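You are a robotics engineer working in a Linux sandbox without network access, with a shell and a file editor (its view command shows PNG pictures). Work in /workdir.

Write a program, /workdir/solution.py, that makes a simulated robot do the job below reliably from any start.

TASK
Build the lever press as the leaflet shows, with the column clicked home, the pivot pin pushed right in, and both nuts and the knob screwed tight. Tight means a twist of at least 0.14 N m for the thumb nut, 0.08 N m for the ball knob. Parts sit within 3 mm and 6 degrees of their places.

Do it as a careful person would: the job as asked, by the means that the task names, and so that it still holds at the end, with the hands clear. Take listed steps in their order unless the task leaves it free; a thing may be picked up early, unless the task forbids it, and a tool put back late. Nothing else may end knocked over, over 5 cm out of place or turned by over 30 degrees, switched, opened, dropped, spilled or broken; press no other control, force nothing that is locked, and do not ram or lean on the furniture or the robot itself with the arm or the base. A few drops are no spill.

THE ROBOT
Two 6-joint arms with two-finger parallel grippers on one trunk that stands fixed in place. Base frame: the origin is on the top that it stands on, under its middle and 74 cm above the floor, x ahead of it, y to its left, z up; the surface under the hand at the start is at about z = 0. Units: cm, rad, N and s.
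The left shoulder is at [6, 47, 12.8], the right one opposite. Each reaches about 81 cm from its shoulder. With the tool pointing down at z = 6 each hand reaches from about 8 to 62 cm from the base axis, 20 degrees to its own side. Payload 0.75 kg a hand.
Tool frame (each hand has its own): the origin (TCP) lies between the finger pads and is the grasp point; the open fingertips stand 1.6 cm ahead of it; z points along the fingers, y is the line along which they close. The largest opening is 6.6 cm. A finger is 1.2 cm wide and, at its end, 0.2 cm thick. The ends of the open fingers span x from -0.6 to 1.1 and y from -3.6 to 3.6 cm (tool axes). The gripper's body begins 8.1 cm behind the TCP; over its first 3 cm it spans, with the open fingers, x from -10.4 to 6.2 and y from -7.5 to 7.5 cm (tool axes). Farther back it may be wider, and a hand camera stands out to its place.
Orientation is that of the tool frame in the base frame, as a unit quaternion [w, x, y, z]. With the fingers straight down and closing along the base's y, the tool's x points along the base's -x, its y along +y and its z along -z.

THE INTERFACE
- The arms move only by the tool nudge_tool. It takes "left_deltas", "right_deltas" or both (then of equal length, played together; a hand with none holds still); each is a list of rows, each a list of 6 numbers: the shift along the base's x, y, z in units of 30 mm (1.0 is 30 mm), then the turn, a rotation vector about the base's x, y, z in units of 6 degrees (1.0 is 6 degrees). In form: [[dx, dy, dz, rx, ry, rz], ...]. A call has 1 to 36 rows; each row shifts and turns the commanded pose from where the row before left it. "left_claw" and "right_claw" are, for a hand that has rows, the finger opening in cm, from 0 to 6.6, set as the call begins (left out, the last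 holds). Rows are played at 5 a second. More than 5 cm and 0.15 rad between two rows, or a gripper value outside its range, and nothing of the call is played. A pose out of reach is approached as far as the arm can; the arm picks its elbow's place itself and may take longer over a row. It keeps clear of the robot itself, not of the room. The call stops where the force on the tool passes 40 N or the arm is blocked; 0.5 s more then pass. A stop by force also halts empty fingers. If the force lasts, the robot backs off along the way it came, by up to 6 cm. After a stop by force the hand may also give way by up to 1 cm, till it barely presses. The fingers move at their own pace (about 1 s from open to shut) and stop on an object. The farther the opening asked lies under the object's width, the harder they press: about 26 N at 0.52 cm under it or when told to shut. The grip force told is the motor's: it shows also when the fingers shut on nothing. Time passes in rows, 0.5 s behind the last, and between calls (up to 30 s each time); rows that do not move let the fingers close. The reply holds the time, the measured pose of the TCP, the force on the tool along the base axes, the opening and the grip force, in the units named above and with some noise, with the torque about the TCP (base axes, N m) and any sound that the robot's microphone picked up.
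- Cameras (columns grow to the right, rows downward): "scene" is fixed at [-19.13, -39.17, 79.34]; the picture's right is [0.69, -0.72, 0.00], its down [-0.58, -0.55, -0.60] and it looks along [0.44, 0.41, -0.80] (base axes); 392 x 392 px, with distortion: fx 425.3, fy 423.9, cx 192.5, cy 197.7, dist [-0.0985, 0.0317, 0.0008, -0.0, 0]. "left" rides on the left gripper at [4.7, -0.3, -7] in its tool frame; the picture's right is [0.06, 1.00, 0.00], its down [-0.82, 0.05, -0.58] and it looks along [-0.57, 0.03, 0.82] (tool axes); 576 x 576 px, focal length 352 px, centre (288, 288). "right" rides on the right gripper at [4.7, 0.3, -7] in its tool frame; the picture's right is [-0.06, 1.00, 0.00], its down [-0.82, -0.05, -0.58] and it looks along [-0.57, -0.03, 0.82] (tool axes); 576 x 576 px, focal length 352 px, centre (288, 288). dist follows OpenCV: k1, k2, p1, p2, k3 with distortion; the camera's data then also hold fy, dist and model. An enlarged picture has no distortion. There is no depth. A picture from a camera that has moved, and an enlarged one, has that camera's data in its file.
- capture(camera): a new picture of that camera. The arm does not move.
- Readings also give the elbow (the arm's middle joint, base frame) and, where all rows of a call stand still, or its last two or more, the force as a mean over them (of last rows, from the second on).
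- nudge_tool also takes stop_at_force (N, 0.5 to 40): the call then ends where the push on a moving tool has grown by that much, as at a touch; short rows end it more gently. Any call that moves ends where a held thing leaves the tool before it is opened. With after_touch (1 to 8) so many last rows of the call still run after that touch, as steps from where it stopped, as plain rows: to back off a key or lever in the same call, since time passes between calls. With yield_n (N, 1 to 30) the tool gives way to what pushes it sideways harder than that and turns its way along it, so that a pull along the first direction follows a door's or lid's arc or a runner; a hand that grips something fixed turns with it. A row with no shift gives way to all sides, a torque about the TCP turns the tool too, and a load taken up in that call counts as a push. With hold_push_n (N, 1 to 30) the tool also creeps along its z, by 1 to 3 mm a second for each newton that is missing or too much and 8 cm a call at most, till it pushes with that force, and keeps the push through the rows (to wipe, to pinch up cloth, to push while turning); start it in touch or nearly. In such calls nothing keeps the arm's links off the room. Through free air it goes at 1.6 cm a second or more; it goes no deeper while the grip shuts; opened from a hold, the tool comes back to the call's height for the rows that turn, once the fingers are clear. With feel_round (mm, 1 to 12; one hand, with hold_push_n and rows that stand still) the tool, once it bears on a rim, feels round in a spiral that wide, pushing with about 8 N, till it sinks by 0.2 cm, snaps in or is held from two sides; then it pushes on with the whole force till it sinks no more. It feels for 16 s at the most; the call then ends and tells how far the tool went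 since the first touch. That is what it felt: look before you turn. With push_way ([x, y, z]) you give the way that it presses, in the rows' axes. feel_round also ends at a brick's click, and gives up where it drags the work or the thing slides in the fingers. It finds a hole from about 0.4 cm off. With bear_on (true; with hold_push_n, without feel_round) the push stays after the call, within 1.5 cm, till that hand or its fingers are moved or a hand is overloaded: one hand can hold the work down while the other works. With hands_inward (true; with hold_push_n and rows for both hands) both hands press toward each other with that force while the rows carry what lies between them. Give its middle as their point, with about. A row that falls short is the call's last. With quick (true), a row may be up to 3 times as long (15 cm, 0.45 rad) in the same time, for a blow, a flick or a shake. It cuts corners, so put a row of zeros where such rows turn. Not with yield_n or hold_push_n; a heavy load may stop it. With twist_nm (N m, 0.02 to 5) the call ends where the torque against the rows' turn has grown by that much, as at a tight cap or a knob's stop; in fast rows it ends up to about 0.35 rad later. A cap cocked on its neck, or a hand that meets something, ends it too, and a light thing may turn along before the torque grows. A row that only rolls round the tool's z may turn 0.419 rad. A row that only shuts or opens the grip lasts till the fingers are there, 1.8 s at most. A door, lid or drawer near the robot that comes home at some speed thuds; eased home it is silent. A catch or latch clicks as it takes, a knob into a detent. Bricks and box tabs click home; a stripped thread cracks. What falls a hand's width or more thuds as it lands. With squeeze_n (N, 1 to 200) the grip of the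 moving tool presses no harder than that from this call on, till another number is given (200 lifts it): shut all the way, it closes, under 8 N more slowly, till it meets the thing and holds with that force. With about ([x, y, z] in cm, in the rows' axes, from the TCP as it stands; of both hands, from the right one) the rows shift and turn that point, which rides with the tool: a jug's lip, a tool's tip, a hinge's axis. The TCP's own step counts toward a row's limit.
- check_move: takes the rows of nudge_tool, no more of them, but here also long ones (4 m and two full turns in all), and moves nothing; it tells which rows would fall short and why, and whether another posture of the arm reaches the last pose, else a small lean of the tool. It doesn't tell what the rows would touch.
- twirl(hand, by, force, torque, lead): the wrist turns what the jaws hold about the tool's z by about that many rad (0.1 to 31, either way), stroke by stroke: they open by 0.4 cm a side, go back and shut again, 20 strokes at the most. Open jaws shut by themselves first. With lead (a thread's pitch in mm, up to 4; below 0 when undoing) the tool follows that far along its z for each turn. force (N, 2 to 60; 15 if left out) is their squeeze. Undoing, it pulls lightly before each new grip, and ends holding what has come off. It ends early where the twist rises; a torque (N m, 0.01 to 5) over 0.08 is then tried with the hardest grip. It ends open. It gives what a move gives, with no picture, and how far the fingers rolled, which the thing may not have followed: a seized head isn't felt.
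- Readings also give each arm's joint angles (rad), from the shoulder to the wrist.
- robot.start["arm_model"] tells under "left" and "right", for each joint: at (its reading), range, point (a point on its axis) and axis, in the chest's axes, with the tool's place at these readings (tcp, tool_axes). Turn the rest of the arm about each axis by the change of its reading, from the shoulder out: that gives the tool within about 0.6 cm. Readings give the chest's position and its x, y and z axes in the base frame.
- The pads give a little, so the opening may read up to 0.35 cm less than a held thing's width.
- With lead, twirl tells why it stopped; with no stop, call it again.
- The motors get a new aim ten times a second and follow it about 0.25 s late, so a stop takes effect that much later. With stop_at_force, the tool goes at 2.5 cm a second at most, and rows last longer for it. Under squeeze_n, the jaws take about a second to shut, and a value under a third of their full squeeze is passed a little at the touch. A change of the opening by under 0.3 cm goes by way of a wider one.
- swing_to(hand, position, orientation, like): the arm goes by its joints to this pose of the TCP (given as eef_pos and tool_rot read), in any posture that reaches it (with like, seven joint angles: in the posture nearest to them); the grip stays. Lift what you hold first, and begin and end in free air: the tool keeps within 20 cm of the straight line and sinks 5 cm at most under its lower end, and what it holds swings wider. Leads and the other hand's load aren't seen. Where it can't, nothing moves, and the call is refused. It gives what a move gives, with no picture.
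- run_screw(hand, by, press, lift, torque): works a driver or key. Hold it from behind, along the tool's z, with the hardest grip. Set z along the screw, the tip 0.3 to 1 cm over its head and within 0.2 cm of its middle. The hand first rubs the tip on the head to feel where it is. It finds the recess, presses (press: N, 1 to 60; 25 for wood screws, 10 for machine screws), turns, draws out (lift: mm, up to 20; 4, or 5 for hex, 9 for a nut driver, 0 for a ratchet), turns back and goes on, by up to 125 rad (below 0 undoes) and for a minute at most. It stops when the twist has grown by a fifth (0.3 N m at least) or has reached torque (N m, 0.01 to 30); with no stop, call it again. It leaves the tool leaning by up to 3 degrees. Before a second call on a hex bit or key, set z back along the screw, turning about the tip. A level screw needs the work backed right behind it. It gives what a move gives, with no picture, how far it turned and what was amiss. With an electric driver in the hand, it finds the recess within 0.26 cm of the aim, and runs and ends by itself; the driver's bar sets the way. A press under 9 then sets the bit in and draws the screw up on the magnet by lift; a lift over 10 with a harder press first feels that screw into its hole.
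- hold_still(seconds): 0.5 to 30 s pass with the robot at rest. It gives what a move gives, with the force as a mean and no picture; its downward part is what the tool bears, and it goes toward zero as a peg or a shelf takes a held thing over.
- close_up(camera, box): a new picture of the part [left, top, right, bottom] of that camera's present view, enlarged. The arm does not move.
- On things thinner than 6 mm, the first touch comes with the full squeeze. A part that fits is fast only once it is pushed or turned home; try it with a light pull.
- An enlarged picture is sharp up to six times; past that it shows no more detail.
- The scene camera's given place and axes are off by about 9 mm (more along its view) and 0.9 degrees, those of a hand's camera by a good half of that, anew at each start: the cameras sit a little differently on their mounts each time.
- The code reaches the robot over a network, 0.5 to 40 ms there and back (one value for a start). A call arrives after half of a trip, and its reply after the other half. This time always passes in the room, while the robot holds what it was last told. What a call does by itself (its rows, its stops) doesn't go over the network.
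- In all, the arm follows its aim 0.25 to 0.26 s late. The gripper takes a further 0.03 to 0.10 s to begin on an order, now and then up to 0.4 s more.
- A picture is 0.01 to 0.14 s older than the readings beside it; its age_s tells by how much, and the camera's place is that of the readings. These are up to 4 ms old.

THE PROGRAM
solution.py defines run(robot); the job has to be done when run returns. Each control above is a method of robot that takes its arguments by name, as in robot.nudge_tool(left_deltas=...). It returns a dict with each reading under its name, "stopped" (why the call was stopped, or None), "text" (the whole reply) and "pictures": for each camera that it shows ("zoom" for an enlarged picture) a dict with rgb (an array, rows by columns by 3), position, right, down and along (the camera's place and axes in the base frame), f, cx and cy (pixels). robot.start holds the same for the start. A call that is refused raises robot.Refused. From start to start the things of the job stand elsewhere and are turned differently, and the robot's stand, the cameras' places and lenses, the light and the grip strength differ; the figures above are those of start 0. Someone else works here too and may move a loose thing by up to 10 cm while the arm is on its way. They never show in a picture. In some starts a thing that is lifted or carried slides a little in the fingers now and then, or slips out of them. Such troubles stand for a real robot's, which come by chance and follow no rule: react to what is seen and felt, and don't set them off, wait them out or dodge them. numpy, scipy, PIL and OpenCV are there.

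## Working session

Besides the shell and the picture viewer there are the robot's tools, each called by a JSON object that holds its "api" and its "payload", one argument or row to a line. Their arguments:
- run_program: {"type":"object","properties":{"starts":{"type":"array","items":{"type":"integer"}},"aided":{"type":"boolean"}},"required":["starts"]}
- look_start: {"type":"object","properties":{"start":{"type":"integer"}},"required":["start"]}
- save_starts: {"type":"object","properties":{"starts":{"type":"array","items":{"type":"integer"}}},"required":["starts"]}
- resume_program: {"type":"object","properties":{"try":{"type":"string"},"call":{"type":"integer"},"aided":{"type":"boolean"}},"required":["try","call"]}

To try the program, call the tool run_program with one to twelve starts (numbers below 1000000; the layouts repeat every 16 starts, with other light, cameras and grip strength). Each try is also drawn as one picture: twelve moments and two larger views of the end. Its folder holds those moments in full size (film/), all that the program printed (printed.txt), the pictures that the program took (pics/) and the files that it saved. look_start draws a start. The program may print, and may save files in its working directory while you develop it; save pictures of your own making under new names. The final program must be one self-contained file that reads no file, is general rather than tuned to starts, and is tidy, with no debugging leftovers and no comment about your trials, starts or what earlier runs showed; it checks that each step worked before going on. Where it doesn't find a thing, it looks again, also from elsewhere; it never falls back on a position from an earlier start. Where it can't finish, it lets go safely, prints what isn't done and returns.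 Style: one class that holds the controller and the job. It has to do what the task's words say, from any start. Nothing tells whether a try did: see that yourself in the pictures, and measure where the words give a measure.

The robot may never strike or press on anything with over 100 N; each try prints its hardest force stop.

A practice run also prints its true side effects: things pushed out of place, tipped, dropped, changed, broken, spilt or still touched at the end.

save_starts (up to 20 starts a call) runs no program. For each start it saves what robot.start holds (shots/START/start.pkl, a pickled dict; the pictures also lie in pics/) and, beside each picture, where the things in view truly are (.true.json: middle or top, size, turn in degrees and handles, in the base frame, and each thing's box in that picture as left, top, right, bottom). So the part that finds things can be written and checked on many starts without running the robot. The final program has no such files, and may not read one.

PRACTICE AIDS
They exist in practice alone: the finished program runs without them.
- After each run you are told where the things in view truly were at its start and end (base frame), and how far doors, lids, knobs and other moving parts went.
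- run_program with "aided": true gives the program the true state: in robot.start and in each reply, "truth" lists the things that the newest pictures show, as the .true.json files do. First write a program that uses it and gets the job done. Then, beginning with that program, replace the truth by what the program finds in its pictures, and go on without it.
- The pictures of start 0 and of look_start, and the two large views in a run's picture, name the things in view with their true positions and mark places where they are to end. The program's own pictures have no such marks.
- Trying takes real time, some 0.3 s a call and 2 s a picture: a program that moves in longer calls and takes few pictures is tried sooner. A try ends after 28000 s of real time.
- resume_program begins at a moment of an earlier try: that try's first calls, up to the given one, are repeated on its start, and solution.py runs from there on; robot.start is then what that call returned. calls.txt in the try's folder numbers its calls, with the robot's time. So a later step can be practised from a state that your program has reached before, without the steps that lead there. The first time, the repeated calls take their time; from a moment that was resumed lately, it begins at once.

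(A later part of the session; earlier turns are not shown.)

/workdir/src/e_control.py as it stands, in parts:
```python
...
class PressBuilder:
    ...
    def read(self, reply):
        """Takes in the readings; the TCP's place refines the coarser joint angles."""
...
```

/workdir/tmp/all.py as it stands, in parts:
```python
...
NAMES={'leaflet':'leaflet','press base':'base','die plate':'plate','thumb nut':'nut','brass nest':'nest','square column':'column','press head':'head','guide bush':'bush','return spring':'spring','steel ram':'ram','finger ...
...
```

```bash
cd /workdir && cat src/c_vision.py; cat dev/common.py build.py dev/s.sh dev/l.sh dev/lg.sh; ls dev; ls | head -80
```

```text
# ---------------------------------------------------------------- fitting models to pictures

def lens_of(picture):
    return Bag(f=picture["f"], centre=np.array([picture["cx"], picture["cy"]]) - 0.5, size=np.array(np.shape(picture["rgb"])[1::-1]))


def prepare(picture):
    """A picture with the brightness and colour channels in which edges are sought."""
    rgb = np.asarray(picture["rgb"])[..., :3]
    red, green, blue = np.moveaxis(np.log(rgb.astype(np.float32) + 20), 2, 0)
    channels = np.dstack([0.3 * red + 0.5 * green + 0.2 * blue, 0.8 * (red - green), 0.3 * (red + green) - 0.6 * blue])
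    return Bag(**vars(lens_of(picture)), rgb=rgb, channels=channels, blurred={})


def blurred(view, sigma):
    if sigma not in view.blurred:
        view.blurred[sigma] = cv2.GaussianBlur(view.channels, (0, 0), sigma)
    return view.blurred[sigma]


def project(view, points):
    return view.centre + view.f * points[..., :2] / np.maximum(points[..., 2:], 0.1)


def rays(view, pixels):
    flat = (np.asarray(pixels, float) - view.centre) / view.f
    return np.concatenate([flat, np.ones_like(flat[..., :1])], -1)


def sample(image, pixels):
    pixels = np.asarray(pixels, np.float32)
    return cv2.remap(image, pixels[..., 0], pixels[..., 1], cv2.INTER_LINEAR, borderMode=cv2.BORDER_REPLICATE)


def screened(points, screens):
    """Which points (camera frame) lie behind one of the screens, each a shape with its pose."""
    result = np.zeros(len(points), bool)
    ways = unit(points)
    for shape, pose in screens:
        middle = carry(pose, shape.middle)
        near = ~result & (norm(np.cross(ways, middle), axis=1) < shape.radius)
        if near.any():
            back = inv(pose)
            result[near] = hides(shape, carry(back, points[near]), back[:3, 3])
    return result


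def outline(view, shape, pose, screens=(), most=500):
    """The model's edge points that show in the picture, with their directions and weights."""
    eye = inv(pose)[:3, 3]
    if shape.ball:
        middle, radius = shape.ball
        way, distance = unit(eye - middle), norm(eye - middle)
        ring = lathe(0, 0, (0, 1), sides=72) @ rot(swing(Z, way)).T
        points = middle + way * radius ** 2 / distance + ring * radius * np.sqrt(max(1 - (radius / distance) ** 2, 0.01))
        along, weight, rim = np.cross(way, ring), np.full(72, radius * PI / 36), np.ones(72, bool)
        keep = points[:, 2] > 0
    else:
        edges = shape.edges
        rim = ((eye - edges[:, :3]) * edges[:, 6:9]).sum(1) * ((eye - edges[:, :3]) * edges[:, 9:12]).sum(1) < 0
        points, along, weight = edges[:, :3], edges[:, 3:6], np.where(rim, 1, edges[:, 15]) * edges[:, 16]
        keep = weight > 0
        screens = [(shape, pose), *screens]
    seen = carry(pose, points)
    pixels = project(view, seen)
    keep = np.flatnonzero(keep & (seen[:, 2] > 1) & ((pixels > 3) & (pixels < view.size - 4)).all(1))
    stride = len(keep) // (2 * most) + 1
    keep = keep[::stride]
    keep = keep[~screened(seen[keep], screens)]
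    slant = norm(np.cross(unit(points[keep] - eye), along[keep]), axis=1)
    return Bag(points=points[keep], along=along[keep], weight=weight[keep] * slant * stride, rim=rim[keep])


def trace(view, line, pose):
    """Pixels and normals of an outline, and how a twist of the model moves it along the normals."""
    points, along = carry(pose, line.points), line.along @ pose[:3, :3].T
    flat = points[:, :2] / points[:, 2:]
    normals = unit(along[:, :2] - flat * along[:, 2:])[:, ::-1] * [1, -1]
    shift = np.column_stack([normals, -(normals * flat).sum(1)]) * view.f / points[:, 2:] @ pose[:3, :3]
    return project(view, points), normals, np.hstack([shift, np.cross(line.points, shift)])


def saturate(contrast):
    return contrast ** 2 / (contrast ** 2 + 0.035 ** 2) * (0.7 + 0.3 * contrast / (contrast + 0.15))


def edge_candidates(view, pixels, normals, reach, sigma):
    """Offsets and strengths of the best edges along each normal."""
    offsets = np.arange(-reach - 2, reach + 3, dtype=float)
    lines = pixels[:, None] + offsets[:, None] * normals[:, None]
    beside = normals[:, None, ::-1] * [1, -1] * sigma * 1.5
    profile = sum(sample(blurred(view, sigma), lines + k * beside) for k in (-1, 0, 1)) / 3
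    slope = norm(profile[:, 2:] - profile[:, :-2], axis=2) * 1.25 * np.hypot(sigma, 1)
    before, here, after = slope[:, :-2], slope[:, 1:-1], slope[:, 2:]
    peak = np.where((here > before) & (here >= after), here, 0)
    place = offsets[2:-2] + np.clip(0.5 * (after - before) / np.maximum(2 * here - before - after, 1e-9), -0.5, 0.5)
    best = np.argsort(-peak, axis=1)[:, :5]
    return np.take_along_axis(place, best, 1), saturate(np.take_along_axis(peak, best, 1))


def edge_maps(view, low, high, shrink):
    """Edge strength in eight directions over a window of the picture, one cell per `shrink` pixels."""
    grid = np.stack(np.meshgrid(np.arange(low[0] - 1, high[0] + 1), np.arange(low[1] - 1, high[1] + 1)), -1) * shrink
    sigma = round(0.3 + 0.45 * shrink, 1)
    patch = sample(blurred(view, sigma), grid)
    gain = 1.25 * np.hypot(sigma, 1) / shrink
    dx, dy = (patch[1:-1, 2:] - patch[1:-1, :-2]) * gain, (patch[2:, 1:-1] - patch[:-2, 1:-1]) * gain
    xx, xy, yy = (dx * dx).sum(2), (dx * dy).sum(2), (dy * dy).sum(2)
    strength = saturate(np.sqrt(xx + yy))
    maps = []
    for angle in np.arange(8) * PI / 8:
        c, s = np.cos(angle), np.sin(angle)
        maps.append(strength * (((c * c * xx + 2 * c * s * xy + s * s * yy) / (xx + yy + 1e-9)) ** 4 - 0.15))
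    return np.array(maps, np.float32)


def slide(view, shape, poses, reach, screens=(), count=3):
    """Slides each pose's outline over the picture by up to `reach` cm and returns the best matches."""
    distance = carry(poses[0], shape.middle)[2]
    scale = view.f / distance
    shrink = max(1, round(max(scale * reach / 24, scale * shape.radius / 70)))
    cells = int(scale * reach / shrink) + 1
    traces = []
    for pose in poses:
        line = outline(view, shape, pose, screens, 130)
        if len(line.points) > 8:
            pixels, normals, _ = trace(view, line, pose)
            bins = np.round(np.arctan2(normals[:, 1], normals[:, 0]) * 8 / PI).astype(int) % 8
            traces.append((pose, np.round(pixels / shrink).astype(int), bins, line.weight / line.weight.sum()))
    if not traces:
        return []
    every = np.vstack([t[1] for t in traces])
    low = every.min(0) - cells
    maps = edge_maps(view, low, every.max(0) + cells + 1, shrink)
    windows = np.lib.stride_tricks.sliding_window_view(maps, (2 * cells + 1,) * 2, (1, 2))
    found = []
    for pose, pixels, bins, weight in traces:
        corner = pixels - cells - low
        score = np.tensordot(weight.astype(np.float32), windows[bins, corner[:, 1], corner[:, 0]], 1)
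        peaks = np.argwhere(score == cv2.dilate(score, np.ones((5, 5))))
        middle = carry(pose, shape.middle)
        for row, column in peaks[np.argsort(-score[tuple(peaks.T)])[:count]]:
            offset = np.array([column - cells, row - cells, 0]) * shrink * middle[2] / view.f
            found.append((score[row, column], frame(offset) @ pose))
    return [pose for _, pose in sorted(found, key=lambda f: -f[0])[:count]]


def snap(view, shape, pose, spread, screens=(), reach=0.3, anchor=None):
    """Pulls a model onto the edges within `reach` cm; `spread` (sigmas or a covariance) ties it to `anchor`."""
    anchor = pose if anchor is None else anchor
    spread = np.asarray(spread, float)
    tie = np.linalg.inv(spread) if spread.ndim == 2 else np.diag(spread ** -2)
    scale = view.f / max(carry(pose, shape.middle)[2], 3)
    fine = np.hypot(0.6, 0.012 * scale)
    widths = np.geomspace(max(reach * scale / 2, 1.5 * fine), fine, 9)
    for stage in (widths[:3], widths[3:6], widths[6:]):
        line = outline(view, shape, pose, screens)
        if len(line.points) < 8:
            return Bag(pose=pose, information=np.zeros((6, 6)), score=0.0, length=0.0)
        pixels, normals, jacobian = trace(view, line, pose)
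        places, strengths = edge_candidates(view, pixels, normals, int(2.5 * stage[0]) + 2, 1.6 if scale > 70 else 0.8)
        base, change = twist_of(inv(anchor) @ pose), np.zeros(6)
        for width in np.repeat(stage, 3):
            odds = strengths * np.exp(-0.5 * ((places - (jacobian @ change)[:, None]) / width) ** 2)
            share = odds * strengths / (odds.sum(1, keepdims=True) + 0.1) * line.weight[:, None] * 2 / (width * fine)
            information = jacobian.T * share.sum(1) @ jacobian
            change = np.linalg.solve(information + tie, jacobian.T @ (share * places).sum(1) - tie @ base)
        pose = pose @ step(change)
    miss = places - (jacobian @ change)[:, None]
    odds = strengths * np.exp(-0.5 * (miss / (1.5 * fine)) ** 2)
    return Bag(pose=pose, information=information, score=odds.max(1) @ line.weight / line.weight.sum(),
               length=line.weight.sum(), checked=False)


def tempered(fit):
    """A fit's information, allowing for small faults of the model."""
    eye = inv(fit.pose)[:3, 3]
    faults = np.diag([0.02] * 3 + [0.006] * 3) ** 2
    faults[:3, :3] += np.outer(eye, eye) * 0.008 ** 2
    return np.linalg.solve(np.eye(6) + fit.information @ faults, fit.information)


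def level_spread(pose, shift, spin):
    """The covariance of a thing that may slide and spin on the level."""
    up = np.outer(pose[2, :3], pose[2, :3])
    return np.block([[(np.eye(3) - up) * shift ** 2 + up * 0.01 ** 2, 0 * up], [0 * up, np.eye(3) * 0.002 ** 2 + up * spin ** 2]])


def along_ray(pose, point, eye, height):
    """Shifts a pose along the line of sight until one of its points is at that height."""
    way = carry(pose, point) - eye
    return frame(way * ((height - eye[2]) / min(way[2], -0.1) - 1)) @ pose


def grounded(shape, pose, down, eye):
    """The nearest pose that rests on the table and looks the same from the eye."""
    axes = rot(swing(pose[:3, :3] @ down, -Z)) @ pose[:3, :3]
    level = frame(carry(pose, shape.middle) - axes @ shape.middle, axes)
    return along_ray(level, shape.middle, eye, ((shape.corners - shape.middle) @ down).max())


def half_turned(shape, pose):
    middle = carry(pose, shape.middle)
    return frame(middle, rot(Z * PI)) @ frame(-middle) @ pose


def silhouettes(view, bodies):
    """A mask of the bodies, which are given in the camera's frame."""
    mask = np.zeros(view.size[::-1], np.uint8)
    for shape, pose in bodies:
        for solid in shape.solids:
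            points = carry(pose, solid)
            front, behind = points[points[:, 2] > 1], points[points[:, 2] <= 1]
            if len(front):
                cuts = [front + (point - front) * (front[:, 2:] - 1) / (front[:, 2:] - point[2]) for point in behind]
                cv2.fillConvexPoly(mask, cv2.convexHull(project(view, np.vstack([front, *cuts])).astype(np.int32)), 1)
    return mask


def coloured(values, colour):
    """Which channel values, taken relative to the table's, have that colour."""
    depth, hue = norm(values[..., 1:], axis=-1), np.arctan2(values[..., 2], values[..., 1]) / DEG % 360
    if colour == "steel":
        return depth < 0.15
    if colour == "dark":
        return (depth < 0.17) & (values[..., 0] < -0.3)
    low, high, least = {"red": (5, 36, 0.2), "wood": (46, 64, 0.18), "yellow": (62, 88, 0.22),
                        "green": (155, 200, 0.1), "blue": (225, 262, 0.17)}[colour]
    return (hue > low) & (hue < high) & (depth > least)


def blobs(view, table, colour, free):
    """Middles and areas (pixels) of the patches of that colour within a mask; grey things show by their edges."""
    values = blurred(view, 0.8) - table
    mask = coloured(values, colour) & free
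    if colour in ("steel", "dark"):
        sharp = abs(values[..., 0] - cv2.GaussianBlur(values[..., 0], (0, 0), 2.0))
        edgy = ((cv2.GaussianBlur(sharp, (0, 0), 1.0) > 0.016) & free).astype(np.uint8)
        mask &= cv2.morphologyEx(edgy, cv2.MORPH_CLOSE, np.ones((21, 21))) > 0
    mask = cv2.morphologyEx(mask.astype(np.uint8), cv2.MORPH_CLOSE, np.ones((5, 5)))
    _, _, stats, middles = cv2.connectedComponentsWithStats(mask)
    return middles[1:], stats[1:, cv2.CC_STAT_AREA]
import pickle,time,traceback,sys
np.set_printoptions(precision=2,suppress=True,linewidth=200)
T0=time.time()
LOG=open('log.txt','w')
def log(*a): print(*a,file=LOG,flush=True)
class Spy:
    def __init__(s,r): s.r=r;s.start=r.start;s.Refused=r.Refused;s.n=0;s.truth={};s.seen={}
    def watch(s,t):
        n=NAMES[t['name']];L=s.seen.setdefault(n,[]);c=np.array(t['centre']);k=min(L,key=lambda k:norm(k[0]-c),default=None)
        held=any(a.load and a.load.name==n and norm(a.tool[:3,3]-c)<60 for a in s.b.arms)
        if k is None or n=='nut' and len(L)<2 and norm(k[0]-c)>1: return L.append([c,s.n,held,t['yaw']])
        if norm(k[0]-c)>.7 and not held and not k[2]: log('  MOVED',n,f'#{k[1]}..{s.n}',k[0],k[3],'->',c,t['yaw'],'tilt',t['tilt'],'tools',*[a.tool[:3,3].round() for a in s.b.arms])
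        k[:]=c,s.n,held,t['yaw']
    def __getattr__(s,name):
        def call(**k):
            r=getattr(s.r,name)(**k);s.n+=1
            for t in r.get('truth') or []:
                if t['name'] in NAMES: s.watch(t)
            for t in r.get('truth') or []:
                if t['name'] in NAMES: s.truth[NAMES[t['name']]]=[u for u in r['truth'] if u['name']==t['name']]
            extra=[l for l in r.get('text','').split('\n') if l.strip() and not l.startswith(('left','right','t:','chest','truth','stops so far'))]
            if name=='check_move' and 'fall short' in r['text'] and 'other arm' not in r['text']: log('   CHECK',r['text'][:140].replace('\n',' | '))
            if name not in('capture','close_up','check_move'):
                h=k.get('hand') or ('left' if 'left_deltas' in k else 'right')
                log(f'   #{s.n} {name} {h[0]} t={r["t"]:.0f}',{a:(len(b) if 'deltas' in a else b) for a,b in k.items() if a not in('hand','position','orientation','like') and 'claw' not in a},np.array(r[h+'_eef_pos']),'F',np.array(r[h+'_wrist_force']),'w',r[h+'_width'],round(r[h+'_gripper_force']),*(['Tz',r[h+'_ft_torque'][2]] if 'twist_nm' in k else []),' | '.join(extra).replace('; the commanded pose is now the measured one',''))
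            return r
        return call
def pack(o,memo):
    if id(o) in memo: return memo[id(o)]
    if isinstance(o,Bag):
        for n in KINDS:
            if o is KINDS[n]: return ('@kind',n)
            if o is SHAPES[n]: return ('@shape',n)
        d=memo[id(o)]={'@bag':1};d.update({k:pack(v,memo) for k,v in vars(o).items()});return d
    if isinstance(o,list): return [pack(v,memo) for v in o]
    if isinstance(o,dict): return {k:pack(v,memo) for k,v in o.items()}
    return o
def unpack(o,memo):
    if id(o) in memo: return memo[id(o)]
    if isinstance(o,tuple) and len(o)==2 and isinstance(o[0],str) and o[0] in('@kind','@shape'): return (KINDS if o[0]=='@kind' else SHAPES)[o[1]]
    if isinstance(o,dict) and '@bag' in o:
        b=memo[id(o)]=Bag();vars(b).update({k:unpack(v,memo) for k,v in o.items() if k!='@bag'});return b
    if isinstance(o,list): return [unpack(v,memo) for v in o]
    if isinstance(o,dict): return {k:unpack(v,memo) for k,v in o.items()}
    return o
class Dev(PressBuilder):
    def __init__(s,r,run=None,tag=None):
        import glob
        if run is None: super().__init__(Spy(r))
        else:
            super().__init__(Bag(start=pickle.load(open('/workdir/shots/0/start.pkl','rb'))));s.robot=Spy(r);d=glob.glob(f'/workdir/runs/{run}*')[0];s.restore(f'{d}/ck_{tag}.pkl')
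            s.robot.n=int([l for l in open(d+'/log.txt') if l.startswith(f'CHECKPOINT {tag} ')][-1].split()[-1])
        s.robot.b=s
    def note(s,view,thing=None,fit=None,*rest):
        if isinstance(view,str): return log('  ',view,*[x for x in(thing,fit,*rest) if x is not None])
        a=view.arm;held=a.load is thing
        ref=inv(a.mount)@a.hold if held else inv(view.eye)@rest[0] if rest else inv(view.eye)@thing.pose if thing.pose is not None else fit.pose
        d=twist_of(inv(ref)@fit.pose)
        log(f'  fit#{s.robot.n}',thing.name,'held' if held else '','%.2f len %.0f'%(fit.score,fit.length),d[:3],d[3:]/DEG)
        view.im=draw(view,thing.shape,fit.pose,s.screens(view,thing),getattr(view,'im',None),1,(0,255,255) if held else (255,0,255))
        view.n=getattr(view,'n',s.robot.n);im=view.im.copy();cv2.putText(im,str(view.n),(5,25),0,.8,(255,0,0),2)
        cv2.imwrite(f'v{view.n:04d}.jpg',im[...,::-1])
    def save(s,tag):
        pickle.dump(pack({k:v for k,v in vars(s).items() if k not in('robot','reply','body') and not callable(v)},{}),open(f'ck_{tag}.pkl','wb'));log('CHECKPOINT',tag,'real %.0f cpu %.0f'%(time.time()-T0,time.process_time()),s.robot.n)
    def restore(s,path):
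        lens=[a.lens for a in s.arms];seats=[t.seat for t in s.things];vars(s).update(unpack(pickle.load(open(path,'rb')),{}))
        for t,q in zip(s.things,seats): t.seat=q
        for a,l in zip(s.arms,lens): a.lens=l
    def tell(s,*names):
        for n in names:
            for t in s.robot.truth.get(n,[]): log('  TRUTH',n,*[v for k,v in t.items() if k not in('name','size')])
    def true(s,t):
        """truth of a thing relative to the true base: centre offset from its place, yaw, tilt"""
        L=s.robot.truth.get(t.name);B=s.robot.truth.get('base')
        if not L or not B: return ''
        B=B[0];G=frame([*B['centre'][:2],0],rot(Z*B['yaw']*DEG));P=frame();u=t
        while u.kind.host: P=u.seat@P;u=s.named[u.kind.host]
        want=carry(P,t.shape.middle);k=min(L,key=lambda k:norm(carry(inv(G),k['centre'])-want))
        return f"TRUE {carry(inv(G),k['centre'])-want} yaw {wrap(k['yaw']-B['yaw'],360):.0f} tilt {k['tilt']} z {k['foot_top_z']} base {B['centre'][:2]} {B['yaw']:.0f} {B['tilt']}"
import glob,sys
src=''.join(open(f).read() for f in sorted(glob.glob('/workdir/src/*.py')))
if len(sys.argv)>1:
    src="import os\nos.environ['OMP_NUM_THREADS']=os.environ['OPENBLAS_NUM_THREADS']='1'\n"+src+'\n\n'+open('/workdir/dev/tr.py').read()+open('/workdir/dev/common.py').read()+'\nARGS='+repr(sys.argv[2:])+'\n'+open(f'/workdir/dev/{sys.argv[1]}.py').read()
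open('/workdir/solution.py','w').write(src)
#!/bin/bash
for r in "$@"; do echo "## $(basename /workdir/runs/$r*)"; /workdir/dev/l.sh $r "CHECKPOINT survey" | grep -E "${G:-MOVED|SETBACK|SLID|found|slid|stopped|thud|crack|Error|CHECKPOINT end|refused}" | cut -c1-${W:-190} | head -${N:-30}; done
#!/bin/bash
/workdir/dev/lg.sh "$@" | grep -v "^ #.* [0-9]* $" | sed 's/base \[[^]]*\] [-0-9]* //g'
#!/bin/bash
# lg.sh RUN [from-regex] [to-regex]
sed -n "/${2:-.}/,${3:+/}${3:-\$}${3:+/}p" /workdir/runs/$1*/log.txt | grep -v check_move | sed "s/nudge_tool //; s/{'[a-z]*_deltas': \([0-9]*\)}/\1/; s/  */ /g; s/\[ /[/g; s/ \]/]/g" | cut -c1-${W:-330}
__pycache__
arms.py
br.py
cal1.py
cal2.py
cal3.py
common.py
ctl1.py
ctl2.py
ctl3.py
ctl4.py
ctl5.py
ctl6.py
ctl7.py
full.py
l.sh
lay.py
layouts.py
lg.sh
lib0.py
m1.py
m2.py
map.py
metro.py
off.py
par.json
pl.py
pm.py
s.sh
sheet.py
st.py
sv.py
t1.py
t2.py
t3.py
t4.py
t_ctl.py
t_ctl2.py
tr.py
vs.py
vz.py
build.py
data
dev
pics
runs
shots
solution.py
src
start0
tmp
```

```bash
cd /workdir && cat dev/full.py dev/tr.py dev/off.py dev/vs.py dev/vz.py; W=230 dev/l.sh 047_start19 "===== lever" | head -90
```

```text
def run(robot):
    if not ARGS: b=Dev(robot);b.survey();b.save('survey')
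    else: b=Dev(robot,*ARGS[0].split(':'))
    try: b.build()
    except Exception: log(traceback.format_exc());print('CRASH')
    b.save('end')
# truth helpers; exec'd into a namespace that has the src modules
NAMES={'leaflet':'leaflet','press base':'base','die plate':'plate','thumb nut':'nut','brass nest':'nest','square column':'column','press head':'head','guide bush':'bush','return spring':'spring','steel ram':'ram','finger guard':'guard','wooden holder':'holder','red lever':'lever','pivot pin':'pin','ball knob':'knob'}
def true_pose(t):
    n=NAMES[t['name']];R=rot(Z*t['yaw']*DEG);c=np.array(t['centre'],float)
    if n=='leaflet': return frame([c[0],c[1],0],R@rot(Z*PI/2))
    if n=='pin': c[2]=.866 if c[2]<1 else c[2]
    else: c[2]=SHAPES[n].middle[2]+t['foot_top_z'][0]
    return frame(c-R@SHAPES[n].middle,R)
def all_truth(D):
    T={}
    for d in D:
        for t in d['truth']:
            if t['name'] in NAMES: T[t['name'],tuple(np.round(np.array(t['centre'][:2])/1.)) if 'nut' in t['name'] else 0]=(NAMES[t['name']],true_pose(t))
    return list(T.values())
def campose(p): return frame(p['position'],rot(rotvec(np.column_stack([p['right'],p['down'],p['along']]))))
def draw(view,shape,pose,screens=(),im=None,k=1,col=(255,0,255)):
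    if im is None: im=cv2.resize((255*(view.rgb/255.)**.7).astype(np.uint8),None,fx=k,fy=k,interpolation=cv2.INTER_CUBIC)
    l=outline(view,shape,pose,screens)
    for u in project(view,carry(pose,l.points)): cv2.circle(im,tuple((((u+.5)*k-.5)*16).astype(int).tolist()),16,col,-1,cv2.LINE_AA,4)
    return im
import os,sys,glob,pickle,time
os.environ['OMP_NUM_THREADS']=os.environ['OPENBLAS_NUM_THREADS']='1'
sys.path.insert(0,'/workdir/dev')
from sheet import sheet,gam,dec
SRC=''.join(open(f).read() for f in sorted(glob.glob('/workdir/src/*.py')))+'\n'+open('/workdir/dev/tr.py').read()
open('/workdir/tmp/all.py','w').write(SRC);exec(compile(SRC,'/workdir/tmp/all.py','exec'))
np.set_printoptions(precision=2,suppress=True,linewidth=200)
def offline(s):
    D=pickle.load(open(f'/workdir/data/sv/{s}.pkl','rb'))
    R=Bag(start=pickle.load(open(f'/workdir/shots/{s%16}/start.pkl','rb')));b=PressBuilder(R);V=[]
    for d in D:
        R.capture=lambda camera:dict(text='',pictures={camera:dec(d['pic'])})
        b.read(d['st']);V.append(b.look(b.arms[d['h']=='right']))
    return b,V,all_truth(D)
def err(t,T,G):
    e=min((twist_of(inv(p)@G@t.pose) for n,p in T if n==t.name),key=lambda e:norm(e[:2]),default=np.full(6,np.nan))
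    return norm(e[:2]),wrap(e[5],2*PI/t.kind.turns)/DEG if t.kind.turns else 0
def solved(s):
    b,V,T=offline(s);it=iter(V);b.look=lambda a:next(it);b.drive=b.aim_at=lambda *a,**k:None;b.survey();return b,V,T
def ck(run,tag):
    import __main__;cwd=os.getcwd();os.chdir('/workdir/tmp');exec(open('/workdir/dev/common.py').read(),vars(__main__));os.chdir(cwd)
    b=__main__.Dev(Bag(start=None,Refused=KeyError),run,tag);b.allowed=lambda *a,**k:True;return b
import sys,glob;sys.path.insert(0,'/workdir/dev')
from sheet import *
d=sorted(glob.glob(f'/workdir/runs/{sys.argv[1]}*'))[-1];lo,hi=int(sys.argv[2]),int(sys.argv[3])
F=[f for f in sorted(glob.glob(d+'/v*.jpg')) if lo<=int(f[-8:-4])<=hi]
n=int(sys.argv[4]) if len(sys.argv)>4 else min(len(F),3)
sheet([cv2.imread(f)[...,::-1] for f in F],'/workdir/tmp/a.png',n,int(sys.argv[5]) if len(sys.argv)>5 else min(576,1500//n))
# vz.py RUN n1 n2 ... : zoomed crops of overlays round the drawn points
import sys,glob;sys.path.insert(0,'/workdir/dev')
from sheet import *
d=sorted(glob.glob(f'/workdir/runs/{sys.argv[1]}*'))[-1];L=[]
for n in sys.argv[2:]:
    im=cv2.imread(f'{d}/v{int(n):04d}.jpg')[...,::-1].astype(int)
    m=((im[...,2]>200)&(abs(im[...,0]-im[...,1])>90));ys,xs=np.nonzero(m)
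    c=np.array([xs.min()+xs.max(),ys.min()+ys.max()])/2;r=max(np.ptp(xs),np.ptp(ys))*.65+15
    L.append(cv2.resize(cv2.getRectSubPix(im.astype(np.uint8),(int(2*r),)*2,tuple(c)),(480,480),interpolation=cv2.INTER_CUBIC))
sheet(L,'/workdir/tmp/a.png',min(len(L),3),480)
 ===== lever right 2.1 0 False False
 MOVED nut #581..582 [22.5 -2.4 3.1] -47.0 -> [18.8 2.8 3.1] -156.0 tilt 0 tools [22. 38. 27.] [20. 0. 22.]
 MOVED nut #582..582 [18.8 2.8 3.1] -156.0 -> [22.5 -2.4 3.1] -47.0 tilt 0 tools [22. 38. 27.] [20. 0. 22.]
 MOVED nut #582..583 [22.5 -2.4 3.1] -47.0 -> [18.8 2.8 3.1] -156.0 tilt 0 tools [22. 38. 27.] [20. 0. 22.]
 MOVED nut #583..583 [18.8 2.8 3.1] -156.0 -> [22.5 -2.4 3.1] -47.0 tilt 0 tools [22. 38. 27.] [20. 0. 22.]
 MOVED nut #583..584 [22.5 -2.4 3.1] -47.0 -> [18.8 2.8 3.1] -156.0 tilt 0 tools [22. 38. 27.] [20. 0. 22.]
 MOVED nut #584..584 [18.8 2.8 3.1] -156.0 -> [22.5 -2.4 3.1] -47.0 tilt 0 tools [22. 38. 27.] [20. 0. 22.]
 MOVED nut #584..585 [22.5 -2.4 3.1] -47.0 -> [18.8 2.8 3.1] -156.0 tilt 0 tools [22. 38. 27.] [20. 0. 22.]
 MOVED nut #585..585 [18.8 2.8 3.1] -156.0 -> [22.5 -2.4 3.1] -47.0 tilt 0 tools [22. 38. 27.] [20. 0. 22.]
 MOVED nut #585..586 [22.5 -2.4 3.1] -47.0 -> [18.8 2.8 3.1] -156.0 tilt 0 tools [22. 38. 27.] [20. 0. 22.]
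 MOVED nut #586..586 [18.8 2.8 3.1] -156.0 -> [22.5 -2.4 3.1] -47.0 tilt 0 tools [22. 38. 27.] [20. 0. 22.]
 MOVED nut #586..587 [22.5 -2.4 3.1] -47.0 -> [18.8 2.8 3.1] -156.0 tilt 0 tools [22. 38. 27.] [20. 0. 22.]
 MOVED nut #587..587 [18.8 2.8 3.1] -156.0 -> [22.5 -2.4 3.1] -47.0 tilt 0 tools [22. 38. 27.] [20. 0. 22.]
 MOVED nut #587..588 [22.5 -2.4 3.1] -47.0 -> [18.8 2.8 3.1] -156.0 tilt 0 tools [22. 38. 27.] [30. -11. 21.]
 MOVED nut #588..588 [18.8 2.8 3.1] -156.0 -> [22.5 -2.4 3.1] -47.0 tilt 0 tools [22. 38. 27.] [30. -11. 21.]
 MOVED nut #588..589 [22.5 -2.4 3.1] -47.0 -> [18.8 2.8 3.1] -156.0 tilt 0 tools [22. 38. 27.] [33. -15. 7.]
 MOVED nut #589..589 [18.8 2.8 3.1] -156.0 -> [22.5 -2.4 3.1] -47.0 tilt 0 tools [22. 38. 27.] [33. -15. 7.]
 fit#589 lever 0.78 len 38 [-0.04 -0.1 0.02] [-0.72 -0.29 0.25]
 MOVED nut #589..590 [22.5 -2.4 3.1] -47.0 -> [18.8 2.8 3.1] -156.0 tilt 0 tools [22. 38. 27.] [33. -15. 7.]
 MOVED nut #590..590 [18.8 2.8 3.1] -156.0 -> [22.5 -2.4 3.1] -47.0 tilt 0 tools [22. 38. 27.] [33. -15. 7.]
 MOVED nut #590..591 [22.5 -2.4 3.1] -47.0 -> [18.8 2.8 3.1] -156.0 tilt 0 tools [22. 38. 27.] [29. -17. 6.]
 MOVED nut #591..591 [18.8 2.8 3.1] -156.0 -> [22.5 -2.4 3.1] -47.0 tilt 0 tools [22. 38. 27.] [29. -17. 6.]
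 MOVED nut #591..592 [22.5 -2.4 3.1] -47.0 -> [18.8 2.8 3.1] -156.0 tilt 0 tools [22. 38. 27.] [29. -16. 4.]
 MOVED nut #592..592 [18.8 2.8 3.1] -156.0 -> [22.5 -2.4 3.1] -47.0 tilt 0 tools [22. 38. 27.] [29. -16. 4.]
 fit#592 lever 0.80 len 26 [0.05 0.04 0.03] [-0.03 -0.03 -0.26]
 MOVED nut #592..593 [22.5 -2.4 3.1] -47.0 -> [18.8 2.8 3.1] -156.0 tilt 0 tools [22. 38. 27.] [29. -16. 4.]
 MOVED nut #593..593 [18.8 2.8 3.1] -156.0 -> [22.5 -2.4 3.1] -47.0 tilt 0 tools [22. 38. 27.] [29. -16. 4.]
 MOVED nut #593..594 [22.5 -2.4 3.1] -47.0 -> [18.8 2.8 3.1] -156.0 tilt 0 tools [22. 38. 27.] [30. -17. 6.]
 MOVED nut #594..594 [18.8 2.8 3.1] -156.0 -> [22.5 -2.4 3.1] -47.0 tilt 0 tools [22. 38. 27.] [30. -17. 6.]
 MOVED nut #594..595 [22.5 -2.4 3.1] -47.0 -> [18.8 2.8 3.1] -156.0 tilt 0 tools [22. 38. 27.] [29. -17. 4.]
 MOVED nut #595..595 [18.8 2.8 3.1] -156.0 -> [22.5 -2.4 3.1] -47.0 tilt 0 tools [22. 38. 27.] [29. -17. 4.]
 MOVED nut #595..596 [22.5 -2.4 3.1] -47.0 -> [18.8 2.8 3.1] -156.0 tilt 0 tools [22. 38. 27.] [30. -17. 6.]
 MOVED nut #596..596 [18.8 2.8 3.1] -156.0 -> [22.5 -2.4 3.1] -47.0 tilt 0 tools [22. 38. 27.] [30. -17. 6.]
 MOVED nut #596..597 [22.5 -2.4 3.1] -47.0 -> [18.8 2.8 3.1] -156.0 tilt 0 tools [22. 38. 27.] [29. -17. 4.]
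 MOVED nut #597..597 [18.8 2.8 3.1] -156.0 -> [22.5 -2.4 3.1] -47.0 tilt 0 tools [22. 38. 27.] [29. -17. 4.]
 MOVED nut #597..598 [22.5 -2.4 3.1] -47.0 -> [18.8 2.8 3.1] -156.0 tilt 0 tools [22. 38. 27.] [29. -17. 2.]
 MOVED nut #598..598 [18.8 2.8 3.1] -156.0 -> [22.5 -2.4 3.1] -47.0 tilt 0 tools [22. 38. 27.] [29. -17. 2.]
 fit#598 lever 0.79 len 24 [0.05 -0.03 -0.01] [0.07 0.03 -0.06]
 MOVED nut #598..599 [22.5 -2.4 3.1] -47.0 -> [18.8 2.8 3.1] -156.0 tilt 0 tools [22. 38. 27.] [29. -17. 2.]
 MOVED nut #599..599 [18.8 2.8 3.1] -156.0 -> [22.5 -2.4 3.1] -47.0 tilt 0 tools [22. 38. 27.] [29. -17. 2.]
 took [-0.09 0.07 -0.16] 1.13
 MOVED nut #599..600 [22.5 -2.4 3.1] -47.0 -> [18.8 2.8 3.1] -156.0 tilt 0 tools [22. 38. 27.] [29. -17. 2.]
 MOVED nut #600..600 [18.8 2.8 3.1] -156.0 -> [22.5 -2.4 3.1] -47.0 tilt 0 tools [22. 38. 27.] [29. -17. 2.]
 MOVED nut #600..601 [22.5 -2.4 3.1] -47.0 -> [18.8 2.8 3.1] -156.0 tilt 0 tools [22. 38. 27.] [29. -17. 6.]
 MOVED nut #601..601 [18.8 2.8 3.1] -156.0 -> [22.5 -2.4 3.1] -47.0 tilt 0 tools [22. 38. 27.] [29. -17. 6.]
 fit#601 lever held 0.79 len 24 [0.07 -0. -0.05] [0.35 0. -0.11]
 MOVED nut #601..602 [22.5 -2.4 3.1] -47.0 -> [18.8 2.8 3.1] -156.0 tilt 0 tools [22. 38. 27.] [29. -17. 6.]
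 MOVED nut #602..602 [18.8 2.8 3.1] -156.0 -> [22.5 -2.4 3.1] -47.0 tilt 0 tools [22. 38. 27.] [29. -17. 6.]
 MOVED nut #602..603 [22.5 -2.4 3.1] -47.0 -> [18.8 2.8 3.1] -156.0 tilt 0 tools [22. 38. 27.] [29. -17. 6.]
 MOVED nut #603..603 [18.8 2.8 3.1] -156.0 -> [22.5 -2.4 3.1] -47.0 tilt 0 tools [22. 38. 27.] [29. -17. 6.]
 MOVED nut #603..604 [22.5 -2.4 3.1] -47.0 -> [18.8 2.8 3.1] -156.0 tilt 0 tools [22. 38. 27.] [29. -17. 6.]
 MOVED nut #604..604 [18.8 2.8 3.1] -156.0 -> [22.5 -2.4 3.1] -47.0 tilt 0 tools [22. 38. 27.] [29. -17. 6.]
 MOVED nut #604..605 [22.5 -2.4 3.1] -47.0 -> [18.8 2.8 3.1] -156.0 tilt 0 tools [22. 38. 27.] [21. -3. 23.]
 MOVED nut #605..605 [18.8 2.8 3.1] -156.0 -> [22.5 -2.4 3.1] -47.0 tilt 0 tools [22. 38. 27.] [21. -3. 23.]
 fit#605 lever held 0.84 len 24 [0.04 0.01 0.04] [-0.1 0.53 -0.02]
 fit#605 head 0.77 len 45 [-0.17 -0.03 0.15] [0.03 1.26 0.07]
 MOVED nut #605..606 [22.5 -2.4 3.1] -47.0 -> [18.8 2.8 3.1] -156.0 tilt 0 tools [22. 38. 27.] [21. -3. 23.]
 MOVED nut #606..606 [18.8 2.8 3.1] -156.0 -> [22.5 -2.4 3.1] -47.0 tilt 0 tools [22. 38. 27.] [21. -3. 23.]
 MOVED nut #606..607 [22.5 -2.4 3.1] -47.0 -> [18.8 2.8 3.1] -156.0 tilt 0 tools [22. 38. 27.] [21. 1. 23.]
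 MOVED nut #607..607 [18.8 2.8 3.1] -156.0 -> [22.5 -2.4 3.1] -47.0 tilt 0 tools [22. 38. 27.] [21. 1. 23.]
 MOVED nut #607..608 [22.5 -2.4 3.1] -47.0 -> [18.8 2.8 3.1] -156.0 tilt 0 tools [22. 38. 27.] [20. 1. 21.]
 MOVED nut #608..608 [18.8 2.8 3.1] -156.0 -> [22.5 -2.4 3.1] -47.0 tilt 0 tools [22. 38. 27.] [20. 1. 21.]
 fit#608 lever held 0.83 len 24 [0.01 -0.01 0.] [0.01 0.07 0.07]
 fit#608 head 0.79 len 14 [-0.02 0.03 -0.06] [0.19 -0.03 0.17]
 MOVED nut #608..609 [22.5 -2.4 3.1] -47.0 -> [18.8 2.8 3.1] -156.0 tilt 0 tools [22. 38. 27.] [20. 1. 21.]
 MOVED nut #609..609 [18.8 2.8 3.1] -156.0 -> [22.5 -2.4 3.1] -47.0 tilt 0 tools [22. 38. 27.] [20. 1. 21.]
 MOVED nut #609..610 [22.5 -2.4 3.1] -47.0 -> [18.8 2.8 3.1] -156.0 tilt 0 tools [22. 38. 27.] [21. 0. 22.]
 MOVED nut #610..610 [18.8 2.8 3.1] -156.0 -> [22.5 -2.4 3.1] -47.0 tilt 0 tools [22. 38. 27.] [21. 0. 22.]
 MOVED nut #610..611 [22.5 -2.4 3.1] -47.0 -> [18.8 2.8 3.1] -156.0 tilt 0 tools [22. 38. 27.] [20. 1. 21.]
 MOVED nut #611..611 [18.8 2.8 3.1] -156.0 -> [22.5 -2.4 3.1] -47.0 tilt 0 tools [22. 38. 27.] [20. 1. 21.]
 MOVED nut #611..612 [22.5 -2.4 3.1] -47.0 -> [18.8 2.8 3.1] -156.0 tilt 0 tools [22. 38. 27.] [21. 0. 22.]
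 MOVED nut #612..612 [18.8 2.8 3.1] -156.0 -> [22.5 -2.4 3.1] -47.0 tilt 0 tools [22. 38. 27.] [21. 0. 22.]
 settled [0.04 0.02 2.34] TRUE [0.42 0.08 2.2] yaw 0 tilt 5 z [18.4, 22.7] 0
 MOVED nut #612..613 [22.5 -2.4 3.1] -47.0 -> [18.8 2.8 3.1] -156.0 tilt 0 tools [22. 38. 27.] [20. 1. 21.]
 MOVED nut #613..613 [18.8 2.8 3.1] -156.0 -> [22.5 -2.4 3.1] -47.0 tilt 0 tools [22. 38. 27.] [20. 1. 21.]
 entered [-0.06 0.06 1.78] TRUE [0.34 0.14 1.6] yaw 0 tilt 5 z [17.9, 22.2] 0
 MOVED nut #613..614 [22.5 -2.4 3.1] -47.0 -> [18.8 2.8 3.1] -156.0 tilt 0 tools [22. 38. 27.] [20. 1. 21.]
 MOVED nut #614..614 [18.8 2.8 3.1] -156.0 -> [22.5 -2.4 3.1] -47.0 tilt 0 tools [22. 38. 27.] [20. 1. 21.]
 entered [0.01 -0.1 1.67] TRUE [0.36 0. 1.4] yaw 0 tilt 11 z [17.0, 22.7] 0
 MOVED nut #614..615 [22.5 -2.4 3.1] -47.0 -> [18.8 2.8 3.1] -156.0 tilt 0 tools [22. 38. 27.] [20. 1. 20.]
 MOVED nut #615..615 [18.8 2.8 3.1] -156.0 -> [22.5 -2.4 3.1] -47.0 tilt 0 tools [22. 38. 27.] [20. 1. 20.]
 SLID TRUE [0.36 0. 1.4] yaw 0 tilt 11 z [17.0, 22.7] 0
 fit#615 lever held 0.84 len 22 [0.15 0.02 0.39] [-0.06 7.12 -0.29]
 entered [0.15 0.03 2.05] TRUE [0.36 0. 1.4] yaw 0 tilt 11 z [17.0, 22.7] 0
 MOVED nut #615..616 [22.5 -2.4 3.1] -47.0 -> [18.8 2.8 3.1] -156.0 tilt 0 tools [22. 38. 27.] [20. 1. 20.]
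 MOVED nut #616..616 [18.8 2.8 3.1] -156.0 -> [22.5 -2.4 3.1] -47.0 tilt 0 tools [22. 38. 27.] [20. 1. 20.]
 MOVED nut #616..617 [22.5 -2.4 3.1] -47.0 -> [18.8 2.8 3.1] -156.0 tilt 0 tools [22. 38. 27.] [20. 1. 22.]
 MOVED nut #617..617 [18.8 2.8 3.1] -156.0 -> [22.5 -2.4 3.1] -47.0 tilt 0 tools [22. 38. 27.] [20. 1. 22.]
 MOVED nut #617..618 [22.5 -2.4 3.1] -47.0 -> [18.8 2.8 3.1] -156.0 tilt 0 tools [22. 38. 27.] [20. 1. 22.]
 MOVED nut #618..618 [18.8 2.8 3.1] -156.0 -> [22.5 -2.4 3.1] -47.0 tilt 0 tools [22. 38. 27.] [20. 1. 22.]
```

```bash
cd /workdir && python3 - <<'E'
s=open('dev/common.py').read()
s=s.replace("""        n=NAMES[t['name']];L=s.seen""","""        n=NAMES[t['name']]
        if n=='nut' and t['centre'][2]>2: return
        L=s.seen""")
open('dev/common.py','w').write(s)
E
cat > dev/l.sh <<'E'
#!/bin/bash
/workdir/dev/lg.sh "$@" | grep -v "^ #.* [0-9]* $" | grep -v "MOVED nut.* 3.1\]" | sed 's/base \[[^]]*\] [-0-9]* //g'
E
W=200 dev/l.sh 047_start19 "fit#615" | grep -v "MOVED nut" | head -70
```

```text
 fit#615 lever held 0.84 len 22 [0.15 0.02 0.39] [-0.06 7.12 -0.29]
 entered [0.15 0.03 2.05] TRUE [0.36 0. 1.4] yaw 0 tilt 11 z [17.0, 22.7] 0
 fit#619 lever held 0.83 len 22 [-0.01 -0. -0.03] [-0.09 -0.22 -0.02]
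 fit#619 head 0.81 len 40 [-0.06 0.02 0.09] [0.05 0.99 -0.19]
 fit#622 lever held 0.84 len 22 [0.02 -0. 0.02] [0.04 0.17 0.07]
 fit#622 head 0.78 len 13 [-0.01 0.01 -0.05] [0.22 0.04 0.49]
 settled [-0.01 0.04 2.36] TRUE [0.06 0.1 2.2] yaw 0 tilt 4 z [18.6, 22.7] 0
 entered [-0.07 -0.06 1.42] TRUE [-0. 0.02 1.3] yaw 0 tilt 4 z [17.6, 21.8] 0
 entered [-0.07 -0.06 1.42] TRUE [-0. 0.02 1.3] yaw 0 tilt 4 z [17.6, 21.8] 0
 fit#626 lever held 0.84 len 22 [0. 0. 0.03] [-0.05 0.18 -0.]
 entered [-0.06 -0.05 1.44] TRUE [-0. 0.02 1.3] yaw 0 tilt 4 z [17.6, 21.8] 0
 left [-0.12 -0.11 0.16] TRUE [-0.08 0.07 0.2] yaw 0 tilt 4 z [16.6, 20.6] 0
 wiggled [-0.07 -0.1 0.22] TRUE [-0. 0.02 0.2] yaw 0 tilt 4 z [16.6, 20.7] 0
 left [-0.03 -0.02 0.2] TRUE [0.06 0.1 0.2] yaw 1 tilt 4 z [16.6, 20.6] 0
 wiggled [0.03 -0.04 0.16] TRUE [0.14 0.04 0.1] yaw 0 tilt 4 z [16.5, 20.6] 0
 left [0.03 -0.03 0.15] TRUE [0.14 0.04 0.1] yaw 0 tilt 4 z [16.5, 20.6] 0
 wiggled [0.04 -0.03 0.14] TRUE [0.14 0.04 0.1] yaw 0 tilt 4 z [16.4, 20.6] 0
 hook [-0.22 -0.08 0.49 0.01 0.06 0.] TRUE [-0.42 -0.05 0.2] yaw 0 tilt 4 z [16.5, 20.6] 0
 hook [-0.68 -0.06 0.51 0.01 0.06 0.] TRUE [-0.86 0.02 0.2] yaw 0 tilt 4 z [16.6, 20.7] 0
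 hook [-0.96 -0.08 0.55 0.01 0.06 -0.] TRUE [-1.14 -0.02 0.2] yaw 0 tilt 4 z [16.6, 20.7] 0
 fit#643 head 0.78 len 64 [0.03 0.05 0.04] [-0.19 1.17 0.03]
 fit#643 lever 0.72 len 41 [-0.97 0.15 0.53] [-0.12 8.15 0.07]
 fit#646 head 0.76 len 59 [-0.19 -0.06 0.18] [0.22 1.3 -0.04]
 fit#646 lever 0.76 len 35 [-1.06 0.13 0.44] [-0.13 7.25 -0.55]
 gap [1.01 1.08] TRUE [-0.92 -0.06 -0.] yaw 0 tilt 9 z [15.8, 21.1] 0
 SETBACK the lever is not home
 ===== lever right 2.6 -8 False False
 fit#650 lever 0.53 len 34 [-1.75 -0.12 -0.29] [-0.3 0.78 1.88]
 fit#653 lever 0.48 len 24 [-0.01 0.05 0.06] [-0.04 0.04 -1.12]
 fit#659 lever 0.46 len 23 [-0.01 -0. 0.02] [-0.01 0.08 -1.51]
 SETBACK the fingers did not get round the lever
 ===== lever right 2.7 0 False False
 fit#665 lever 0.53 len 35 [-0.66 -0.03 -0.32] [-0.42 0.86 0.08]
 fit#668 lever 0.52 len 26 [-0.08 0.07 0.02] [-0.02 0.24 -1.18]
 fit#674 lever 0.47 len 24 [-0.09 0.01 -0.09] [-0.05 0.63 -1.04]
 took [-0.07 0.06 0.15] 2.76
 SETBACK the fingers missed the lever
 ===== lever right 3.1 -8 False False
 fit#681 lever 0.47 len 34 [0.04 0.04 -0.24] [-0.19 0.33 -0.15]
 fit#684 lever 0.49 len 24 [-0.08 0.05 -0.02] [-0.04 0.35 -1.05]
 fit#688 lever 0.48 len 23 [-0.04 -0.04 0.02] [0.04 0.21 0.01]
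 SETBACK the fingers did not get round the lever
 ===== lever right 3.3 0 False False
 fit#694 lever 0.50 len 35 [-0.28 -0.04 -0.25] [-0.36 0.32 0.3]
 fit#697 lever 0.51 len 26 [-0.05 0.07 0.01] [-0.01 0.2 -1.48]
 fit#701 lever 0.50 len 25 [-0.07 -0.03 -0.05] [-0.03 0.34 -1.27]
 SETBACK the fingers did not get round the lever
 ===== lever left 3.3 8 False False
 fit#709 lever 0.52 len 31 [0.17 0.22 -0.1] [0.34 0.1 -2.1]
 fit#712 lever 0.48 len 30 [-0.05 0.03 -0.06] [0.01 0.24 0.52]
 fit#716 lever 0.48 len 30 [-0.07 0.04 -0.04] [0.04 0.29 0.11]
 SETBACK the fingers did not get round the lever
CHECKPOINT end real 563 cpu 62 716
```

```bash
cd /workdir && W=220 dev/lg.sh 047_start22 "CHECKPOINT nut" | grep -v "MOVED nut" | head -50; echo; W=220 dev/lg.sh 047_start26 | grep -v "MOVED nut" | grep -B12 -A8 SETBACK
```

```text
CHECKPOINT nut real 206 cpu 29 236
 SETBACK there is no grip that takes the nut to its place
 #237 l t=350 2 [12.96 3.48 7.29] F [1.4 -15.1 -2.6] w 6.59 0 
 #238 l t=351 4 [12.99 3.44 11.22] F [0.5 1.2 -10.] w 6.59 0 
 SETBACK there is no grip that takes the nut to its place
 #239 l t=352 2 [12.96 3.42 11.31] F [0.1 -0.7 -8.7] w 6.59 0 
 #240 l t=354 4 [13. 3.51 15.32] F [-0.5 0.6 -10.1] w 6.59 0 
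 SETBACK there is no grip that takes the nut to its place
 #241 l t=356 2 [12.99 3.47 15.42] F [1.4 -3.5 -8.2] w 6.59 0 
 #242 l t=357 4 [12.98 3.53 19.4] F [2.1 0.3 -9.4] w 6.59 0 
 SETBACK there is no grip that takes the nut to its place
 #243 l t=358 2 [12.97 3.51 19.49] F [1.7 -1.5 -8.4] w 6.59 0 
 #244 l t=360 5 [12.92 3.59 23.55] F [1.9 0.6 -10.2] w 6.59 0 
 SETBACK there is no grip that takes the nut to its place
 SETBACK there is no grip that takes the nut to its place
CHECKPOINT end real 214 cpu 33 244

 CHECK left hand would fall short: row 19, 20 (row 19: joint 5 at its end (1 is at the shoulder); short by 0.7 cm and 0.035 rad; no clear posture r
 CHECK left hand would fall short: row 19, 20, 21 (row 19: joint 5 at its end (1 is at the shoulder); short by 0.6 cm and 0.017 rad; no clear postu
 CHECK left hand would fall short: row 18, 19, 20, 21, 22 (row 18: joint 5 at its end (1 is at the shoulder); short by 1.1 cm and 0.017 rad; no cle
 CHECK left hand would fall short: row 20, 21, 22 (row 20: joint 5 at its end (1 is at the shoulder); short by 2.2 cm and 0.052 rad; no clear postu
 CHECK left hand would fall short: row 20, 21, 22, 23 (row 20: joint 5 at its end (1 is at the shoulder); short by 2.0 cm and 0.052 rad; no clear p
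 CHECK left hand would fall short: row 22, 24 (row 22: joint 5 at its end (1 is at the shoulder); short by 0.9 cm and 0.017 rad; no clear posture r
 CHECK left hand would fall short: row 27, 28 (row 27: joint 5 at its end (1 is at the shoulder); short by 0.7 cm and 0.035 rad; no clear posture r
 CHECK left hand would fall short: row 26, 27, 28 (row 26: joint 5 at its end (1 is at the shoulder); short by 0.7 cm and 0.017 rad; no clear postu
 CHECK left hand would fall short: row 25, 26, 27, 28, 29 (row 25: joint 5 at its end (1 is at the shoulder); short by 1.0 cm and 0.017 rad; no cle
 CHECK left hand would fall short: row 19, 20 (row 19: joint 5 at its end (1 is at the shoulder); short by 3.3 cm and 0.07 rad; no clear posture re
 CHECK left hand would fall short: row 19, 20, 21 (row 19: joint 5 at its end (1 is at the shoulder); short by 2.2 cm and 0.052 rad; no clear postu
 CHECK left hand would fall short: row 20, 21, 22 (row 20: joint 5 at its end (1 is at the shoulder); short by 0.9 cm and 0.017 rad; no clear postu
 SETBACK the left arm has no clear way
 #370 l t=540 4 [15.02 -1.56 6.59] F [1.2 -1.3 -8.3] w 2.17 28 
 #371 l t=541 2 [15.01 -1.57 6.61] F [3.8 -10.6 -1.3] w 2.17 28 
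 #373 l t=546 19 [9.13 8.8 5.91] F [0.4 2.4 3.7] w 2.15 28 
 fit#374 nest held 0.65 len 35 [-0.01 0.11 -0.33] [-0.76 0.78 0.02]
 #375 l t=547 4 [9.35 8.71 4.75] F [-0.5 -0.2 3.7] w 2.15 28 
 #376 l t=549 6 [9.45 8.53 3.81] F [-0.5 3.9 10.4] w 2.15 28 
 #377 l t=550 2 [9.45 8.53 3.82] F [-1.3 1.1 -0.8] w 2.15 28 
 #378 l t=551 4 [9.46 8.53 3.82] F [-1.2 0.4 0.1] w 3.54 0 
```

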